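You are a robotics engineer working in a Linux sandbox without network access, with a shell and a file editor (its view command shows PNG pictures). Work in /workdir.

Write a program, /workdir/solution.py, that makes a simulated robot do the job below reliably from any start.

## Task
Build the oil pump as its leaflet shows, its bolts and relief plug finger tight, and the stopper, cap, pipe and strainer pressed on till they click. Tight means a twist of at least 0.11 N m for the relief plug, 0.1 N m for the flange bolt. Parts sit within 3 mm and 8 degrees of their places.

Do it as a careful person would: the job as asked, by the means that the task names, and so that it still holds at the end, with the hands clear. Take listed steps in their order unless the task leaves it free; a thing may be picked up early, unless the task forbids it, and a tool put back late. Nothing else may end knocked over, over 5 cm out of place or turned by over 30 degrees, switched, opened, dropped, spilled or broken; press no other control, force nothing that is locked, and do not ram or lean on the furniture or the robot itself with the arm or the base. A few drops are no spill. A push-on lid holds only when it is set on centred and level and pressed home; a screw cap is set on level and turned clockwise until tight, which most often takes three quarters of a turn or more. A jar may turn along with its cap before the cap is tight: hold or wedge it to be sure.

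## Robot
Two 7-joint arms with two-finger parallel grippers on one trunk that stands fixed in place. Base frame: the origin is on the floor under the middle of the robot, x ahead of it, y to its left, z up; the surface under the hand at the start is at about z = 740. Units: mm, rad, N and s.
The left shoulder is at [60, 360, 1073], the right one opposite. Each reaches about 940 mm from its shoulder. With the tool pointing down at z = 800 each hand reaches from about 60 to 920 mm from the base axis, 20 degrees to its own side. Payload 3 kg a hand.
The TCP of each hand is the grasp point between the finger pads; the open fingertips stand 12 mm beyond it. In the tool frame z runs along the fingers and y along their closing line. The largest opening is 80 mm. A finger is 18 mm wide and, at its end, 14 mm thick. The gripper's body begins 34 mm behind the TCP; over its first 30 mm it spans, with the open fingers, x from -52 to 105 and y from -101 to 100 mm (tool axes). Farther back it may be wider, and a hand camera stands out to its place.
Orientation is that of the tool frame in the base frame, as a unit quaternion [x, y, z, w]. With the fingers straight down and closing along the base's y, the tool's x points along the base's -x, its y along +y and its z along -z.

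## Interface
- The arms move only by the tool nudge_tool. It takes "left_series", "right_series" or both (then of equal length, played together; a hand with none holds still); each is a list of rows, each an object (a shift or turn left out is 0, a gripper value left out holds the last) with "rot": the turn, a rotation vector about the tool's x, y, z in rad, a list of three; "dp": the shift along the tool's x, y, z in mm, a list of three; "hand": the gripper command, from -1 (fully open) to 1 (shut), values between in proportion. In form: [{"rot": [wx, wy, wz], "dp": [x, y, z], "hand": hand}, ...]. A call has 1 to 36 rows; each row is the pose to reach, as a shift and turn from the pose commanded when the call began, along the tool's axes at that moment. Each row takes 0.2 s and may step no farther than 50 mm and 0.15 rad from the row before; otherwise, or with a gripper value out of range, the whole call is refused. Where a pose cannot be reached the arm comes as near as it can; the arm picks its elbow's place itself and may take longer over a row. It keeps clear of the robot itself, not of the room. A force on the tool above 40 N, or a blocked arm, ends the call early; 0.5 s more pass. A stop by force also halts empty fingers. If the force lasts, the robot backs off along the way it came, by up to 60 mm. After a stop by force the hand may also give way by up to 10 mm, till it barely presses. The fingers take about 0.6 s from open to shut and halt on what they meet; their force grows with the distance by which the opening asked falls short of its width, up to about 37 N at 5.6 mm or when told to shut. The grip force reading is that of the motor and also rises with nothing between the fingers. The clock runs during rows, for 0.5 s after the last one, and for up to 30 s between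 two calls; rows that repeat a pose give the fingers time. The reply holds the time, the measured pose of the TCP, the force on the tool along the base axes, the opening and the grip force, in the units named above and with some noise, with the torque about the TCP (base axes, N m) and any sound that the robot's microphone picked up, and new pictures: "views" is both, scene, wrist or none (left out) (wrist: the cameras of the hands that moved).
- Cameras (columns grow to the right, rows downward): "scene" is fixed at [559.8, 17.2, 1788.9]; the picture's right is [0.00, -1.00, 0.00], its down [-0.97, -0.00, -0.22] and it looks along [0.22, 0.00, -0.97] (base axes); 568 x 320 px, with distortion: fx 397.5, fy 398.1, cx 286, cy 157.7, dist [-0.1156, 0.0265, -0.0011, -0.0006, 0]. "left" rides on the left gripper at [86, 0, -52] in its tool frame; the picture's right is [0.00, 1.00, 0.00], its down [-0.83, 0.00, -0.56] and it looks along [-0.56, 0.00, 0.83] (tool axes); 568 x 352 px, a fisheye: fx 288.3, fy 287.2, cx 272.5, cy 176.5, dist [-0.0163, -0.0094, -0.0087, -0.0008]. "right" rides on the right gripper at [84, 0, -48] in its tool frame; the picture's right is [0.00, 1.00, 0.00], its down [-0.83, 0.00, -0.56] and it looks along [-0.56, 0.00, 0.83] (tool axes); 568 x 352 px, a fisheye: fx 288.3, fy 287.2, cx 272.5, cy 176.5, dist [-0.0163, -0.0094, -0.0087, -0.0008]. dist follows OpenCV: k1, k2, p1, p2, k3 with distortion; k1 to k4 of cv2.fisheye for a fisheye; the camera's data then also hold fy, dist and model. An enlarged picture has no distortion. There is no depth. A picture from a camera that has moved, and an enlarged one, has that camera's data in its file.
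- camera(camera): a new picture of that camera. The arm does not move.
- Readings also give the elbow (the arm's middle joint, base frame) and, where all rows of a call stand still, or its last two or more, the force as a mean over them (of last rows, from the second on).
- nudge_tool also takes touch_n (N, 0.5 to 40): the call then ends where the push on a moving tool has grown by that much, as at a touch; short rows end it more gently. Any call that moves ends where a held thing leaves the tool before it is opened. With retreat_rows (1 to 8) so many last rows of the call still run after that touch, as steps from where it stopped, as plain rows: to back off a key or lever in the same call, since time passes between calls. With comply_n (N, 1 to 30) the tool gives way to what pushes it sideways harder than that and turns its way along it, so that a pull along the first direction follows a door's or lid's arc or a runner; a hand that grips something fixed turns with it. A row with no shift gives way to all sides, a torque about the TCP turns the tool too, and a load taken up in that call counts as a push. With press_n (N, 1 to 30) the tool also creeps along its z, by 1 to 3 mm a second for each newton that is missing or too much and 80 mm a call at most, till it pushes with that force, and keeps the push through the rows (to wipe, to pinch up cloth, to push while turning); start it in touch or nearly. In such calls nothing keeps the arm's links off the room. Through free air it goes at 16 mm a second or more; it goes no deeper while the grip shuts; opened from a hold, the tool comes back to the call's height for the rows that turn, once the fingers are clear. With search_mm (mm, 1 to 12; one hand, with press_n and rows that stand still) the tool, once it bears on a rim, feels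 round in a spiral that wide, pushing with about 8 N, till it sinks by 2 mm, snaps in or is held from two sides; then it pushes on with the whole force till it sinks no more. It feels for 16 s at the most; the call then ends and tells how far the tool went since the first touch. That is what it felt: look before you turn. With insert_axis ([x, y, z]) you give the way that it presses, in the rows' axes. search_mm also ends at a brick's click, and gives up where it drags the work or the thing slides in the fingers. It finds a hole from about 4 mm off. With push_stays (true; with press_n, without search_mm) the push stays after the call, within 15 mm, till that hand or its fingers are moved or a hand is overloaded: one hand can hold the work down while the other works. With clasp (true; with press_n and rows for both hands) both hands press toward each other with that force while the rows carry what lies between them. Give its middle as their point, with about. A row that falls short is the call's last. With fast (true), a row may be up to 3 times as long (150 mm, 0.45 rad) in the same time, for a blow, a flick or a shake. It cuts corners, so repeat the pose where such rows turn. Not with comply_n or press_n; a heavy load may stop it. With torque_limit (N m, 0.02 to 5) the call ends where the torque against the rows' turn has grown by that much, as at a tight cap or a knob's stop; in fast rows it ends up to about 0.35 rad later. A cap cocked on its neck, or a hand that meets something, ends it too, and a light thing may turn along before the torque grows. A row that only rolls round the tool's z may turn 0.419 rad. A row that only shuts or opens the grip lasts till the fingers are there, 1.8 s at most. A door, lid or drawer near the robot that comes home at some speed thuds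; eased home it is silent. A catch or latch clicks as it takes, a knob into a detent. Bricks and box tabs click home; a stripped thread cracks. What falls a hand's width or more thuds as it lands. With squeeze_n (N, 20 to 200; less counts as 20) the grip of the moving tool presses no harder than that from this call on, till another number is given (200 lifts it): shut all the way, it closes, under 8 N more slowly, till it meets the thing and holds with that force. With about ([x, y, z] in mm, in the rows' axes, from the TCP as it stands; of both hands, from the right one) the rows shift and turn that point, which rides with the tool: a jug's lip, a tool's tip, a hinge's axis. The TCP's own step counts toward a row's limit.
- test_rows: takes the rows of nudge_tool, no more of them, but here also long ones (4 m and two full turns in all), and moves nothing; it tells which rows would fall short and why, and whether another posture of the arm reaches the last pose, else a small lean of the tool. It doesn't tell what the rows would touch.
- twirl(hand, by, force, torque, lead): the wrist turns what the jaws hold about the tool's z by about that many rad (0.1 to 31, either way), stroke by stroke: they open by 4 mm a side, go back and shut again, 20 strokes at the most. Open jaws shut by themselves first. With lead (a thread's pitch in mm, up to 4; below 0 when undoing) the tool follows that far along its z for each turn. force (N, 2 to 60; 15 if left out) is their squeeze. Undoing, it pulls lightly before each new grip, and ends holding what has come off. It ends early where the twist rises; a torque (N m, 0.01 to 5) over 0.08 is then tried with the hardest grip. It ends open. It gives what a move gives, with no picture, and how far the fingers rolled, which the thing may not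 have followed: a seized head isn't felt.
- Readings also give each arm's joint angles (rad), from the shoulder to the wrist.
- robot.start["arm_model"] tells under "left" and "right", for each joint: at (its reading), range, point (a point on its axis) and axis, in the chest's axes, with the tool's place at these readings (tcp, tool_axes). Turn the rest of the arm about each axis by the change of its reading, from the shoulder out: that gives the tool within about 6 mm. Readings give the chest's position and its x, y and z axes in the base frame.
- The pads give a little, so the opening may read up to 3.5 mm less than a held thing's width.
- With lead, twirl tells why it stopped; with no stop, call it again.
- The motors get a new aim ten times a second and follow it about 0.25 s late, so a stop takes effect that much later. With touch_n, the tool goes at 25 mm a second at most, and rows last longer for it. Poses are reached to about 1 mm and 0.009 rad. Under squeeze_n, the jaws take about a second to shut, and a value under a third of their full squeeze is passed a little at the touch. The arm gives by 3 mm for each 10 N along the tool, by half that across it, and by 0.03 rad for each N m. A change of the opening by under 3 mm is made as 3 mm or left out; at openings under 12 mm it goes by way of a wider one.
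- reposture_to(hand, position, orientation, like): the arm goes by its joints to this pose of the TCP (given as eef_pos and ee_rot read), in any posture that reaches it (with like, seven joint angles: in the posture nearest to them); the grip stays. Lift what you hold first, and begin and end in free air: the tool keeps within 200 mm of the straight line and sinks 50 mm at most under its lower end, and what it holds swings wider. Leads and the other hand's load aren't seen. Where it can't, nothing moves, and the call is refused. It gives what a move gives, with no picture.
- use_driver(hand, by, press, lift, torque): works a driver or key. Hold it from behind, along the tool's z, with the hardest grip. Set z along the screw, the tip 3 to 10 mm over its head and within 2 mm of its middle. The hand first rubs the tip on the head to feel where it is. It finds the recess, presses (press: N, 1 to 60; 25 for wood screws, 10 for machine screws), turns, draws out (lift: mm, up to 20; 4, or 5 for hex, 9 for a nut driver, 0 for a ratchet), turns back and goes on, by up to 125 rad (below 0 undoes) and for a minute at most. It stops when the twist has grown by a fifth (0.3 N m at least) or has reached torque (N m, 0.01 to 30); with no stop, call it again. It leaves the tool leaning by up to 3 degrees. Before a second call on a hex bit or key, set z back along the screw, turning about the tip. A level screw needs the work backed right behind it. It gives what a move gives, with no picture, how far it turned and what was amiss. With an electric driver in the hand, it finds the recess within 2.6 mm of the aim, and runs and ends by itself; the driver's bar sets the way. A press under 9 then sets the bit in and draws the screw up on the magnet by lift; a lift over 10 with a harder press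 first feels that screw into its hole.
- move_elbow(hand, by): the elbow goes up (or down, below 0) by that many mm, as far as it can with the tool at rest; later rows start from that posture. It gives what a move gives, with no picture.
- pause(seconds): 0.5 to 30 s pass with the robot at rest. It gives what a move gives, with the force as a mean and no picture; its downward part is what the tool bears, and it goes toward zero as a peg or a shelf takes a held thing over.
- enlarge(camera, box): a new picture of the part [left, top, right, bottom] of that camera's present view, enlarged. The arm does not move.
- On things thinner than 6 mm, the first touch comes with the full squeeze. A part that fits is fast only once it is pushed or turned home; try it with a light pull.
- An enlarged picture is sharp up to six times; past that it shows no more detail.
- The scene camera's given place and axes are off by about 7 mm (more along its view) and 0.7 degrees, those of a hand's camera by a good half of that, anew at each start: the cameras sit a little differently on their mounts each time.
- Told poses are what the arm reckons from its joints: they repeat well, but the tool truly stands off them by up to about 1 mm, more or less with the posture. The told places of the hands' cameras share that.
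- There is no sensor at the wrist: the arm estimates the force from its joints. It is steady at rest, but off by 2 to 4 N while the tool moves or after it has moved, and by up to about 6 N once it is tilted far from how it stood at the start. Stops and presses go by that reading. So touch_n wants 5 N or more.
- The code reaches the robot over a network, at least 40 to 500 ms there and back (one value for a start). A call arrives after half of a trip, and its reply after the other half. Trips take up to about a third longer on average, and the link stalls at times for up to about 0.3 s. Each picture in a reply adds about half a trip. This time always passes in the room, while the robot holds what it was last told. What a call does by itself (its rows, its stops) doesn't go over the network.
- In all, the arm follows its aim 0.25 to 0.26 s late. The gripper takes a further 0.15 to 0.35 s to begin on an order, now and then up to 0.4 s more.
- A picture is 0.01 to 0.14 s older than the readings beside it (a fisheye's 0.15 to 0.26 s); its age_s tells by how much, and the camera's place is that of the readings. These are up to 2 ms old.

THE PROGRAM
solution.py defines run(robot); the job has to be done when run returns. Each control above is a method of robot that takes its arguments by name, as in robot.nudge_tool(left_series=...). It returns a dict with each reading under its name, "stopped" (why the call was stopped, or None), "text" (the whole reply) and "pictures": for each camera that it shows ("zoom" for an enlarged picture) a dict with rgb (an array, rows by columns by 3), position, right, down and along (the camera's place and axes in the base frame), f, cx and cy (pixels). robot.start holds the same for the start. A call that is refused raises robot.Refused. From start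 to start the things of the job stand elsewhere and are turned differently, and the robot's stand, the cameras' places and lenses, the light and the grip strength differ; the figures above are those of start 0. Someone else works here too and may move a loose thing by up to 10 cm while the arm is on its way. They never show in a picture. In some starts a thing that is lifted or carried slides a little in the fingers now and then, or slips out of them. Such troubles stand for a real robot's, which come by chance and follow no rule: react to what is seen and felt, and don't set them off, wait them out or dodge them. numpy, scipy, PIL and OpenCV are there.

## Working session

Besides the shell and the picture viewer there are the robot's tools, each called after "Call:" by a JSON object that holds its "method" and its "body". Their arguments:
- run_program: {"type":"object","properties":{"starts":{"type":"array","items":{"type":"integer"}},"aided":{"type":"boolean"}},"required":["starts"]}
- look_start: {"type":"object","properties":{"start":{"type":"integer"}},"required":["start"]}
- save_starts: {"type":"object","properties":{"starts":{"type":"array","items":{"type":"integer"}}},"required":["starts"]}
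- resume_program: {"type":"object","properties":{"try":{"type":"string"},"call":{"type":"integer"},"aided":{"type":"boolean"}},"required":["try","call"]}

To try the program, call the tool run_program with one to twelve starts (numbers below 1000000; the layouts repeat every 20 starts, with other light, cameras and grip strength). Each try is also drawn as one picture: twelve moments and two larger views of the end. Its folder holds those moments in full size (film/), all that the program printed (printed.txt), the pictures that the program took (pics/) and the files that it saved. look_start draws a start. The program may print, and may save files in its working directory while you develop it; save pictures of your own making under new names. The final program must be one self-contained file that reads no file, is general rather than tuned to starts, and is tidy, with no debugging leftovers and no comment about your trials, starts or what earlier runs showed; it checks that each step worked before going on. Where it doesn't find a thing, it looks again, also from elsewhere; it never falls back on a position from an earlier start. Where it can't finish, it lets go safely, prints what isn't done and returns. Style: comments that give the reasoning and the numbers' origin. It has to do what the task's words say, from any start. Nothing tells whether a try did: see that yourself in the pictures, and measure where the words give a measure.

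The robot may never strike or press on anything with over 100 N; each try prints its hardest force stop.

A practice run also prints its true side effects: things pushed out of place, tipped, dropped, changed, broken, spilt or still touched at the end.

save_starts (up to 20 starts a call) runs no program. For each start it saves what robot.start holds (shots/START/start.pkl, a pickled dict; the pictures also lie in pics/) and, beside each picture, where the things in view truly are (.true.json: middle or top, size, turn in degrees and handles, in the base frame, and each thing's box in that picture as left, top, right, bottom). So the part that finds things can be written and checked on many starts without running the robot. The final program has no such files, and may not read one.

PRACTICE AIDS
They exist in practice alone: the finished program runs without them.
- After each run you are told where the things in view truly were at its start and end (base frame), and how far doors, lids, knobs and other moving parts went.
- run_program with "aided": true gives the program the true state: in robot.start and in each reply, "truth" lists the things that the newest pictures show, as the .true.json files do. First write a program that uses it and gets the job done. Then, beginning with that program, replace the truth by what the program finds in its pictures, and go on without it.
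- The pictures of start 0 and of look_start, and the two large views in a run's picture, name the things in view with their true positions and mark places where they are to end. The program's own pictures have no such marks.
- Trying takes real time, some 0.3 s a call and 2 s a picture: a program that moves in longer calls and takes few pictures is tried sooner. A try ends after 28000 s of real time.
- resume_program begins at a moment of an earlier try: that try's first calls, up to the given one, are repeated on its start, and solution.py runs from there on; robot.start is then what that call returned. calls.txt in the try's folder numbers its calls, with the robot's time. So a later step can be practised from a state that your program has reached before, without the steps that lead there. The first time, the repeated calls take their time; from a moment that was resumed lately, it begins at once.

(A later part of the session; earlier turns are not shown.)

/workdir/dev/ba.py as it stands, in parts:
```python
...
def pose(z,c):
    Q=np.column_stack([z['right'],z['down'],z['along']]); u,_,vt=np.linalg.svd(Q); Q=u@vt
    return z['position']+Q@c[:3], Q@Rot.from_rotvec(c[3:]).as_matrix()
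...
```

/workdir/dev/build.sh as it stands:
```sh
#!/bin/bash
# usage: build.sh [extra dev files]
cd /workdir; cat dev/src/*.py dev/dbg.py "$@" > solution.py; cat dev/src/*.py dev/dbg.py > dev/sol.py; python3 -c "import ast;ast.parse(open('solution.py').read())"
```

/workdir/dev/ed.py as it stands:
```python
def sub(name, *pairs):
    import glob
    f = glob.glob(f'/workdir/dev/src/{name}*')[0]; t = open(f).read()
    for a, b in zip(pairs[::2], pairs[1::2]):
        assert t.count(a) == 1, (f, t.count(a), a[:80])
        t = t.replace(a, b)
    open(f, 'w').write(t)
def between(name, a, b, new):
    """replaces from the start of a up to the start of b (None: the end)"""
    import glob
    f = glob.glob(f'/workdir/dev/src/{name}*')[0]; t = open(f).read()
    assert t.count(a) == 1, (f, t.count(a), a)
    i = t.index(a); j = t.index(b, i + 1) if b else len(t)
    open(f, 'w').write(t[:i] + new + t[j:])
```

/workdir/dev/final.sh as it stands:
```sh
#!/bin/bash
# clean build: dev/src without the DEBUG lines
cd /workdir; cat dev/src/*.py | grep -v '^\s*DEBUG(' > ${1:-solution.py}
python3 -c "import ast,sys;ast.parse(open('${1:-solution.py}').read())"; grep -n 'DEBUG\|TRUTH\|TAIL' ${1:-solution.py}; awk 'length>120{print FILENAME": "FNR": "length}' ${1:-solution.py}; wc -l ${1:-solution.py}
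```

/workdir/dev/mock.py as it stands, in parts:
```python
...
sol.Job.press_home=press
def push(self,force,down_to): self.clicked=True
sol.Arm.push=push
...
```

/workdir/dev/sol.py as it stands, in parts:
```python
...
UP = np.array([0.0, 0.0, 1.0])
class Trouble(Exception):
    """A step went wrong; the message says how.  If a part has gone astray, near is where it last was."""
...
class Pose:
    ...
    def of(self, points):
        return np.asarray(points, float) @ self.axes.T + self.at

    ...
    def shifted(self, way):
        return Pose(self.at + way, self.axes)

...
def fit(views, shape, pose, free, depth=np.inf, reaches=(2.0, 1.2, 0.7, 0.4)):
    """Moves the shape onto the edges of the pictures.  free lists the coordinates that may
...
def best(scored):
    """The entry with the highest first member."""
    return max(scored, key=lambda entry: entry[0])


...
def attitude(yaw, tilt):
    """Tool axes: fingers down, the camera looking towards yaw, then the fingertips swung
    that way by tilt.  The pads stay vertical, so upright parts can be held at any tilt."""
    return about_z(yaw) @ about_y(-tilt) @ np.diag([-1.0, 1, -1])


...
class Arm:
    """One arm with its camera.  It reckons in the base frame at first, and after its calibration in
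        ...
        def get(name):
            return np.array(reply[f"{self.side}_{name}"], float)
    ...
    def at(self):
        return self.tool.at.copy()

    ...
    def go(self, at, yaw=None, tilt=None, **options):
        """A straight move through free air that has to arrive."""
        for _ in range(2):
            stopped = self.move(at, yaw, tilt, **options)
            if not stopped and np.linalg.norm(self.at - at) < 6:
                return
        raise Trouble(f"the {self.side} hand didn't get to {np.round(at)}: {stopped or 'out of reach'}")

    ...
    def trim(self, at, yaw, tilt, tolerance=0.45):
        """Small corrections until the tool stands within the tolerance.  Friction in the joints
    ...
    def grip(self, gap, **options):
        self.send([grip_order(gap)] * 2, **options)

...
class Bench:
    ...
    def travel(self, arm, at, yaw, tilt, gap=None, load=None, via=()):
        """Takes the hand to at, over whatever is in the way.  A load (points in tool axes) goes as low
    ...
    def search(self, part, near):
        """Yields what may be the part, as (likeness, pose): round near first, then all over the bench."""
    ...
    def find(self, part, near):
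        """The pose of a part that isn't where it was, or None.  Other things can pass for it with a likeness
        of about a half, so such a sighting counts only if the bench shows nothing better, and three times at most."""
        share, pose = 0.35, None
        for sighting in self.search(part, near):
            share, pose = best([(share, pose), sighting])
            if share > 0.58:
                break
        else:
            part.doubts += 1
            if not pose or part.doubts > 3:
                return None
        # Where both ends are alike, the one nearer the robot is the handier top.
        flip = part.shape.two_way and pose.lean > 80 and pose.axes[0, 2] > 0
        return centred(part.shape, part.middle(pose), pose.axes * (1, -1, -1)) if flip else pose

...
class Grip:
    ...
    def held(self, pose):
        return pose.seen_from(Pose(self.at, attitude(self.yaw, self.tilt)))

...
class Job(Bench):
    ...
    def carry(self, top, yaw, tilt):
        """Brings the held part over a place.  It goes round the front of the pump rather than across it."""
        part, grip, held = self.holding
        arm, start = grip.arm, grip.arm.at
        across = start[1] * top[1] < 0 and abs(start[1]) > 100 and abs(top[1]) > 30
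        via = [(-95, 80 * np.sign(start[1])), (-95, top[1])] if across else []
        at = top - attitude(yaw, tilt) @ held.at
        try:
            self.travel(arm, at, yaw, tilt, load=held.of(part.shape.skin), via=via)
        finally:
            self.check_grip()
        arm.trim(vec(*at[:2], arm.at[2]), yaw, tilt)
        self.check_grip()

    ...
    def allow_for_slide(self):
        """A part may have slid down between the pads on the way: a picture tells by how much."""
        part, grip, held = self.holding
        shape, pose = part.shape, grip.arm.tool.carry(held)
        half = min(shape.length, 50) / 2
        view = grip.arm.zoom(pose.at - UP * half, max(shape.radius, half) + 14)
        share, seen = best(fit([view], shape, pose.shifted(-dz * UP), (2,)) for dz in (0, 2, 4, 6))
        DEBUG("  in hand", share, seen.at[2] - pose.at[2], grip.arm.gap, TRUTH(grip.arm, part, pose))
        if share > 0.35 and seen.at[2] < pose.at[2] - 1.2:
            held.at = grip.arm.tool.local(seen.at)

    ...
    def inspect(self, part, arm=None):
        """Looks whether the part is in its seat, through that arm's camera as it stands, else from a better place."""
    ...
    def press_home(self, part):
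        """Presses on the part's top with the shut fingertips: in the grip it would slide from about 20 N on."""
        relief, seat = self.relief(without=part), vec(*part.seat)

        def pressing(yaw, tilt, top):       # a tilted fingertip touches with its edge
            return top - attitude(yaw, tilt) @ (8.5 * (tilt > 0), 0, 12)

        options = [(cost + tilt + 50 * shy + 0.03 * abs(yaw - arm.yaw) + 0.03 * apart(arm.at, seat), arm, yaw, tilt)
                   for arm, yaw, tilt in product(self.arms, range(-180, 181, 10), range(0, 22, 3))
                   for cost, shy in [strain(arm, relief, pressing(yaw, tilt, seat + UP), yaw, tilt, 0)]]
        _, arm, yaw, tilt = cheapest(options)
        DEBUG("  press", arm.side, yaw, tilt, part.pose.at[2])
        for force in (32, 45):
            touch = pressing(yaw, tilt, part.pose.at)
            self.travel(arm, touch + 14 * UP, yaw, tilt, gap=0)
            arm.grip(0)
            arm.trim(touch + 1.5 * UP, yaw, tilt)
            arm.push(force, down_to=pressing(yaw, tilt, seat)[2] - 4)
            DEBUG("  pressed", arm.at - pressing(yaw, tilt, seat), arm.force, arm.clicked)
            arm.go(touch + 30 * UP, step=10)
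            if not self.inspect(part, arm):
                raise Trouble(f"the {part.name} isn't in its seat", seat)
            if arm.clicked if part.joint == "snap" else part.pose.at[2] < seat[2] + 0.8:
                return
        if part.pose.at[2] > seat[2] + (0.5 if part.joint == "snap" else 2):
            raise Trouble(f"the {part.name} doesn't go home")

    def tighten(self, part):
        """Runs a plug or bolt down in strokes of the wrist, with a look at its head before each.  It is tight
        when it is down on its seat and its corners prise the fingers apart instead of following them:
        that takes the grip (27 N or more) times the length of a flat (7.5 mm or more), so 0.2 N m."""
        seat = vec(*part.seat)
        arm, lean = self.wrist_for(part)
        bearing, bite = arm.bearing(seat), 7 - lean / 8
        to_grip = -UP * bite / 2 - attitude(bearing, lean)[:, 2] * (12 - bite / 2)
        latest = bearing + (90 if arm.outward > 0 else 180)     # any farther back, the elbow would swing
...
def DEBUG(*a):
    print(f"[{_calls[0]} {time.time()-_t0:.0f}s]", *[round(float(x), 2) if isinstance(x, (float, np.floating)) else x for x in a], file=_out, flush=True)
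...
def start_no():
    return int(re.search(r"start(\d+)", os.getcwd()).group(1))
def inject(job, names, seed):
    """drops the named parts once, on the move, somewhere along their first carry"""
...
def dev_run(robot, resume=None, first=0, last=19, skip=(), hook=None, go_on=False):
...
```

```bash
cd /workdir; python3 - <<'E'
import glob,re,collections,numpy as np
S=collections.defaultdict(list)
def nums(s): return [float(x) for x in re.findall(r'-?\d+\.?\d*(?:e[-+]\d+)?',s)]
for f in sorted(glob.glob('runs/02[0-3]_*/out.txt')):
    if 'start53' in f or 'start56' in f: continue
    name='?'; loads=[]; n=0
    for l in open(f):
        m=re.search(r'\] (.*) plan ',l)
        if m: name=m.group(1); n=0
        if '  press ' in l: loads=[]
        if '  push' in l: loads.append(nums(l.split('push')[1])[-1])
        if 'pressed' in l and loads:
            n+=1; S[re.sub(r' \d','',name)].append((round(max(loads)),n,l.split()[-1][0],f[14:16])); loads=[]
for k,v in S.items(): print(k,len(v),sorted(x[0] for x in v),[x for x in v if x[1]>1])
E
grep -n "" runs/024_start104/calls.txt | sed -n 150,290p | awk -F'[: ]' '{printf "%s %s %s| ", $2,$3,substr($5,1,1)}'
```

```text
dowel 69 [32, 32, 32, 32, 32, 32, 32, 32, 32, 32, 32, 32, 32, 32, 32, 32, 32, 33, 33, 33, 33, 33, 33, 33, 33, 33, 33, 33, 33, 33, 34, 34, 34, 34, 34, 34, 34, 34, 34, 34, 34, 34, 34, 34, 34, 34, 34, 34, 34, 34, 34, 34, 34, 35, 35, 35, 35, 35, 35, 35, 35, 35, 35, 38, 38, 38, 39, 40, 40] [(38, 2, 'F', '62'), (39, 2, 'F', '64'), (38, 2, 'F', '68'), (40, 2, 'F', '73'), (38, 2, 'F', '74'), (40, 2, 'F', '77')]
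stopper 22 [8, 10, 11, 12, 12, 12, 12, 12, 12, 14, 14, 15, 16, 16, 16, 16, 18, 18, 20, 20, 21, 22] []
cap 21 [13, 13, 13, 13, 14, 14, 14, 14, 14, 18, 18, 18, 18, 18, 19, 19, 19, 20, 20, 21, 22] []
pipe 20 [15, 16, 16, 18, 18, 18, 18, 18, 19, 19, 19, 20, 21, 21, 21, 21, 21, 21, 23, 24] []
strainer 19 [15, 16, 16, 16, 17, 17, 17, 17, 18, 18, 19, 19, 19, 19, 19, 19, 21, 21, 21] []
150 227.0 n| 151 227.8 n| 152 228.6 n| 153 229.4 n| 154 230.2 n| 155 231.1 n| 156 231.9 n| 157 232.7 n| 158 233.5 n| 159 234.4 n| 160 235.2 n| 161 236.0 n| 162 236.8 n| 163 237.8 n| 164 239.3 n| 165 240.4 p| 166 240.5 e| 167 242.5 n| 168 246.9 n| 169 248.1 p| 170 248.2 e| 171 249.5 n| 172 250.6 p| 173 250.8 e| 174 252.3 n| 175 253.7 n| 176 254.9 n| 177 258.6 n| 178 259.7 p| 179 259.8 e| 180 261.6 n| 181 262.6 n| 182 263.4 n| 183 264.2 n| 184 265.1 n| 185 265.9 n| 186 266.7 n| 187 267.5 n| 188 268.6 n| 189 270.2 n| 190 271.2 n| 191 272.3 p| 192 272.5 e| 193 273.6 n| 194 275.6 n| 195 276.6 n| 196 277.4 n| 197 278.3 n| 198 279.1 n| 199 279.9 n| 200 280.7 n| 201 281.6 n| 202 282.4 n| 203 283.2 n| 204 284.0 n| 205 284.8 n| 206 285.7 n| 207 286.5 n| 208 287.3 n| 209 288.1 n| 210 288.9 n| 211 289.8 n| 212 290.6 n| 213 291.6 n| 214 293.0 n| 215 294.2 p| 216 294.3 e| 217 296.1 n| 218 297.1 n| 219 297.9 n| 220 298.7 n| 221 299.6 n| 222 300.4 n| 223 301.2 n| 224 302.0 n| 225 302.8 n| 226 303.7 n| 227 304.5 n| 228 305.3 n| 229 306.1 n| 230 306.9 n| 231 307.8 n| 232 308.6 n| 233 309.4 n| 234 310.2 n| 235 311.1 n| 236 311.9 n| 237 312.7 n| 238 313.5 n| 239 314.3 n| 240 315.2 n| 241 316.1 n| 242 317.5 n| 243 318.6 p| 244 318.7 e| 245 321.4 n| 246 322.5 p| 247 322.6 e| 248 325.3 n| 249 326.4 p| 250 326.5 e| 251 329.8 n| 252 330.8 n| 253 331.6 n| 254 332.4 n| 255 333.2 n| 256 334.1 n| 257 334.9 n| 258 335.7 n| 259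 336.5 n| 260 337.4 n| 261 338.2 n| 262 339.0 n| 263 339.8 n| 264 340.6 n| 265 341.5 n| 266 342.3 n| 267 343.1 n| 268 343.9 n| 269 344.8 n| 270 345.8 n| 271 347.2 n| 272 348.3 p| 273 348.4 e| 274 350.2 n| 275 351.2 n| 276 352.1 n| 277 352.9 n| 278 353.7 n| 279 354.5 n| 280 355.3 n| 281 356.2 n| 282 357.0 n| 283 357.8 n| 284 358.6 n| 285 359.4 n| 286 360.3 n| 287 361.1 n| 288 361.9 n| 289 362.7 n| 290 363.6 n| 
```

```bash
cd /workdir; for s in 022_start62 022_start64 023_start73 023_start77; do echo == $s; awk '/dowel . plan/{p=1} /relief plunger plan/{p=0} p' runs/$s/out.txt | grep "gauge\|pressed\|press \|set in" | cut -d']' -f2- | cut -c1-90; done; awk '/dowel . plan/{p=1} /relief plunger plan/{p=0} p' runs/022_start62/out.txt | grep "push\|press" | cut -d']' -f2- | cut -c1-70 | tail -42
```

```text
== 022_start62
   set in 13.21 [ 0.6 -0.5] [-6.8  1.5 11.2] 6.9
   gauge dowel 1 0.68 0.73 14.66 0.0 0.0 T[-0.2 -0.9 -0.8] 4 -139.0
   press left -30 6 14.66
   pressed [-1.   0.7  0.2] [-2.2 -0.4  2.6] False
   gauge dowel 1 0.71 0.93 12.68 0.0 0.0 T[-0.2 -0.9 -0.8] 2 -139.0
   pressed [0.8 0.6 0.3] [-0.6 -0.6 -0.2] False
   gauge dowel 1 0.69 0.94 12.27 0.0 0.0 T[-0.2  0.1 -1.4] 1 -139.0
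   set in 12.94 [ 0.1 -0.1] [-2.  -1.5  6.4] 6.8
   gauge dowel 2 0.94 0.94 13.56 0.0 0.0 T[-0.3  0.1 -0.7] 0 -171.0
   press left -70 0 13.56
   pressed [0.1 0.8 0.1] [-0.9 -0.   1.1] False
   gauge dowel 2 0.89 0.86 12.29 0.0 0.0 T[-0.3 -0.9 -1.4] 0 -171.0
== 022_start64
   set in 13.59 [ 0.3 -0.2] [-1.5 -1.3  5.4] 6.8
   gauge dowel 1 0.79 0.93 14.16 0.0 0.0 T[-0.1 -0.7  0.3] 1 -139.0
   press left -30 6 14.16
   pressed [-0.5  0.4  0.2] [ 0.3 -1.2  2.4] False
   gauge dowel 1 0.96 0.94 11.58 0.0 0.0 T[-0.1 -0.7  0.9] 0 -139.0
   set in 12.69 [ 0.2 -0.6] [1.7 0.5 5.5] 6.8
   gauge dowel 2 0.42 0.93 14.1 0.0 0.0 T[ 0.  -0.7  0.4] 0 -175.0
   press left -80 0 14.1
   pressed [0.2 0.3 0.3] [0.  0.5 2.2] False
   gauge dowel 2 0.8 0.87 12.73 0.0 0.0 T[ 0.  -1.7 -0.2] 2 -175.0
   pressed [0.7 1.2 0.2] [ 0.1 -0.4  0.9] False
   gauge dowel 2 0.26 0.67 12.27 0.0 0.0 T[ 1.  -1.7  0.2] 3 -175.0
== 023_start73
   set in 13.37 [-0.4  0.4] [0.2 2.8 4.8] 6.6
   gauge dowel 1 0.88 0.93 13.6 0.0 0.0 T[-0.3  0.4  0.2] 0 -137.0
   press left -30 6 13.6
   pressed [-0.8  0.4 -0.1] [0.2 1.4 3.4] False
   gauge dowel 1 0.91 0.96 11.75 0.0 0.0 T[-0.3  0.4  0. ] 1 -137.0
   set in 13.51 [ 0.7 -0.4] [-1.2  0.4  9.2] 6.6
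   gauge dowel 2 0.42 0.88 13.81 0.0 0.0 T[-0.2  0.4 -0. ] 1 -176.0
   press left -70 0 13.81
   pressed [ 0.  -0.4 -0.5] [0.  2.4 0.6] False
   gauge dowel 2 0.87 0.91 12.32 0.0 0.0 T[-0.2  0.4 -1.5] 0 -176.0
   pressed [ 0.4 -1.3  0.6] [0.8 0.5 0.5] False
   gauge dowel 2 0.19 0.81 13.08 0.0 0.0 T[ 0.8  0.4 -1.3] 3 -176.0
== 023_start77
   set in 13.8 [ 0.3 -0.2] [-3.9  4.2 11.6] 6.6
   gauge dowel 1 0.58 0.88 13.7 0.0 0.0 T[-0.8  0.3 -1.8] 2 -150.0
   press left -30 6 13.7
   pressed [-1.1  0.7  0. ] [0.2 0.5 1.4] False
   gauge dowel 1 0.96 0.94 12.42 0.0 0.0 T[-0.8  0.3 -2.5] 0 -150.0
   pressed [-0.4  0.6 -2.4] [ 1.4  0.8 -0.6] False
   gauge dowel 1 0.93 0.93 11.7 0.0 0.0 T[-0.8  0.3 -0.8] 2 -150.0
   set in 13.09 [ 0.1 -0.3] [-1.3  0.7 11. ] 7.0
   gauge dowel 2 0.55 0.84 14.52 0.0 0.0 T[-1.2 -0.7 -1.6] 1 -180.0
   press left -80 0 14.52
   pressed [-0.4  0.3 -0.1] [0.8 1.6 2. ] False
   gauge dowel 2 0.74 0.89 12.14 0.0 0.0 T[-1.2  0.3 -1.2] 1 180.0
     push [0. 0. 0.] [0. 0. 0.]
     push [ 0.1  0.  -2.1] [ 1.8 -0.6 -0.6]
     push [ 0.3  0.  -2.3] [ 2.  -0.8 -0.3]
     push [ 0.2  0.  -2.3] [ 3.9 -0.8  2.6]
     push [ 0.1  0.  -2.4] [ 3.  -0.2  5.3]
     push [ 0.1  0.  -2.4] [-0.6 -0.3  9.3]
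     push [-0.3 -0.  -2.6] [ 3.4 -0.9 10. ]
     push [-0.3 -0.  -2.6] [-1.9  0.6 13.2]
     push [-0.3 -0.  -2.6] [ 0.1 -0.4 16.4]
     push [-0.3 -0.  -2.6] [-0.5 -0.1 17.4]
     push [-0.3 -0.1 -2.7] [-2.3  0.7 20.6]
     push [-0.3 -0.1 -2.7] [-0.3 -0.9 23.1]
     push [-0.3 -0.1 -2.7] [-1.4 -0.1 26.1]
     push [-0.3 -0.  -2.7] [ 0.  -1.4 28.2]
     push [-0.3 -0.  -2.7] [-1.1 -1.  30.1]
     push [-0.3 -0.  -2.7] [-1.3  0.8 32.9]
     push [-0.4 -0.  -2.7] [ 0.1 -0.6 35.2]
     push [-0.3 -0.  -2.7] [-1.8  0.6 38.2]
   pressed [0.8 0.6 0.3] [-0.6 -0.6 -0.2] False
     push [0. 0. 0.] [0. 0. 0.]
     push [0. 0. 0.] [-1.7  0.4  3.6]
     push [-0.2  0.4 -0.7] [ 0.8 -1.1  3. ]
     push [-0.3  0.3 -1.7] [ 1.2 -1.   6.1]
     push [-0.2  0.3 -1.9] [ 0.1 -0.7  7.3]
     push [-0.3  0.4 -4.2] [1.1 0.3 8.3]
   press left -70 0 13.56
     push [0. 0. 0.] [0. 0. 0.]
     push [ 0.1  0.7 -0.9] [-0.1  0.3  0. ]
     push [ 0.1  0.6 -1. ] [-0.   1.8  3. ]
     push [ 0.1  0.5 -1. ] [0.7 0.7 5.6]
     push [ 0.1  0.5 -1. ] [-1.   1.5  9.4]
     push [ 0.1  0.2 -1.1] [ 0.2  2.2 10.1]
     push [ 0.1  0.1 -1.2] [ 0.7  1.6 12.8]
     push [-0.1  0.1 -2.2] [ 2.6  0.3 13.6]
     push [-0.2  0.3 -2.7] [ 1.8  0.8 16.2]
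     push [-0.2  0.3 -2.7] [ 0.5  1.1 18.9]
     push [-0.1  0.4 -2.7] [-2.1  2.  23.3]
     push [-0.1  0.4 -2.8] [-2.3  2.3 24.2]
     push [-0.1  0.4 -2.8] [ 0.8  2.  26.5]
     push [-0.2  0.4 -2.8] [-0.8  2.5 29.8]
     push [-0.2  0.5 -2.8] [-0.1  1.4 32.3]
   pressed [0.1 0.8 0.1] [-0.9 -0.   1.1] False
```

```bash
cd /workdir/dev; python3 - <<'E'
from ed import *
sub('h_', '''        """A part may have slid down between the pads on the way: a picture tells by how much."""
''','''        """A part may have slid down between the pads on the way, as far as to their tips: a picture tells."""
''','''        share, seen = best(fit([view], shape, pose.shifted(-dz * UP), (2,)) for dz in (0, 2, 4, 6))
''','''        slides = np.arange(0, max(7, grip.pinch.depth), 2)
        share, seen = best(fit([view], shape, pose.shifted(-dz * UP), (2,)) for dz in slides)
''','''        try:
            self.travel(arm, at, yaw, tilt, load=held.of(part.shape.skin), via=via)
''','''        sag = max(0, grip.pinch.depth - 10) * UP @ attitude(yaw, tilt)      # a deep grip leaves room for a long slide
        try:
            self.travel(arm, at, yaw, tilt, load=held.of(part.shape.skin) - sag, via=via)
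''')
between('h_','''        for force in (32, 45):''','''    def tighten(self''','''        home = pressing(yaw, tilt, seat)[2]
        for force in (32, 45):
            touch = pressing(yaw, tilt, part.pose.at)
            self.travel(arm, touch + 14 * UP, yaw, tilt, gap=0)
            arm.grip(0)
            arm.trim(touch + 1.5 * UP, yaw, tilt)
            arm.push(force, down_to=home - 4)
            felt = arm.at[2] - home
            DEBUG("  pressed", arm.at - pressing(yaw, tilt, seat), arm.force, arm.clicked)
            arm.go(touch + 30 * UP, step=10)
            if not self.inspect(part, arm):
                raise Trouble(f"the {part.name} isn't in its seat", seat)
            proud = part.pose.at[2] - seat[2]
            if part.joint == "tight":       # a dowel has some play, so the picture tells its height only to 2 mm
                proud = max(felt, proud - 2)
            if arm.clicked if part.joint == "snap" else proud < 1:
                return
        if proud > (0.5 if part.joint == "snap" else 2):
            raise Trouble(f"the {part.name} doesn't go home")

''')
sub('g_','and three times at most."""','and twice at most."""','part.doubts > 3','part.doubts > 2')
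E
cd ..; grep -h "pressed" runs/02[0-3]_*/out.txt | grep False | sed 's/.*pressed \[//; s/\].*//' | awk '{print $3}' | sort -n | tr '\n' ' '
cat > dev/r_27.py <<'E'
def slide(job, amounts):
    """the part is taken so much higher than the program believes"""
    take = Job.take; lower = Job.lower; trim = Arm.trim; d = [0]
    def my_take(self, part, grip):
        d[0] = amounts.pop(part.name, 0) if part.pose.lean < 5 else 0
        s = d[0]; grip.at = grip.at + UP * s
        take(self, part, grip)
        if s:
            DEBUG("SLIDE", part.name, s); grip.at = grip.at - UP * s; self.holding[2].at += UP * s @ grip.arm.tool.axes
    Job.take = my_take
def run(robot):
    n = start_no()
    S = {112: {"short gear": 12, "long gear": 15, "cover": 7, "pipe": 14, "cap": 6, "strainer": 6, "relief plug": 5},
         113: {"short gear": 8, "long gear": 11, "dowel 1": 4, "relief plunger": 4, "relief spring": 4, "pipe": 9, "sprocket": 5, "stopper": 5, "collar": 4, "flange bolt 2": 4},
         114: {"short gear": 13, "long gear": 18, "pipe": 16, "cover": 5}}.get(n, {})
    names = {115: ["short gear", "long gear", "gasket", "cover"], 116: ["short gear", "long gear", "gasket", "cover"],
             117: ["short gear", "long gear", "gasket", "cover"], 118: ["short gear", "long gear", "gasket", "cover"],
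             119: ["short gear", "long gear", "gasket", "cover"], 120: ["short gear", "long gear", "gasket", "cover"]}.get(n, [])
    def hook(job):
        Job.tighten = lambda self, part: None
        slide(job, S); inject(job, names, n)
    dev_run(robot, skip=[9, 11, 12] + ([4, 5] if names else []), last=9 if names else 19, hook=hook, go_on=True)
E
dev/build.sh dev/r_27.py; python3 dev/mock.py 2>&1 | grep -- '->\|Error' | cut -c1-100
```

```text
-2.4 -1.9 -1.1 -1. -0.8 -0.8 -0.6 -0.6 -0.5 -0.5 -0.5 -0.4 -0.3 -0.3 -0.3 -0.2 -0.2 -0.2 -0.2 -0.2 -0.2 -0.2 -0.2 -0.2 -0.2 -0.1 -0.1 -0.1 -0.1 -0.1 -0.1 -0.1 -0. -0. 0. 0. 0. 0.1 0.1 0.1 0.1 0.1 0.1 0.1 0.1 0.2 0.2 0.2 0.2 0.2 0.2 0.2 0.2 0.3 0.3 0.3 0.3 0.3 0.3 0.3 0.4 0.4 0.4 0.4 0.4 0.4 0.4 0.5 0.6 0.6 0.7 0.7 0.9    -> 11 21 []
   -> 20 39 []
    job.mount(p); print('   ->',r.n,round(r.t),r.hits); r.hits=[]
AttributeError: 'V' object has no attribute 'camera'
```

```bash
cd /workdir; sed -i 's/^def push(self,force,down_to): self.clicked=True/def push(self,force,down_to): self.clicked=True; self.shift(UP*(down_to+4-self.at[2]))/' dev/mock.py; python3 dev/mock.py 2>&1 | grep -- '->\|Error' | cut -c1-100
```

```text
   -> 11 21 []
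   -> 20 39 []
   -> 37 64 []
   -> 54 89 []
   -> 68 114 []
   -> 81 140 []
   -> 112 191 []
   -> 121 208 []
   -> 133 230 []
   -> 161 268 [(148, 'hand', 1.5, array([-30.,  48.,  38.]), 60), (148, 'hand', 9.5, array([-30.,  4
   -> 191 314 []
   -> 219 352 []
   -> 246 390 []
   -> 264 417 []
   -> 278 440 []
   -> 288 459 []
   -> 307 491 []
   -> 323 518 []
   -> 345 551 []
```

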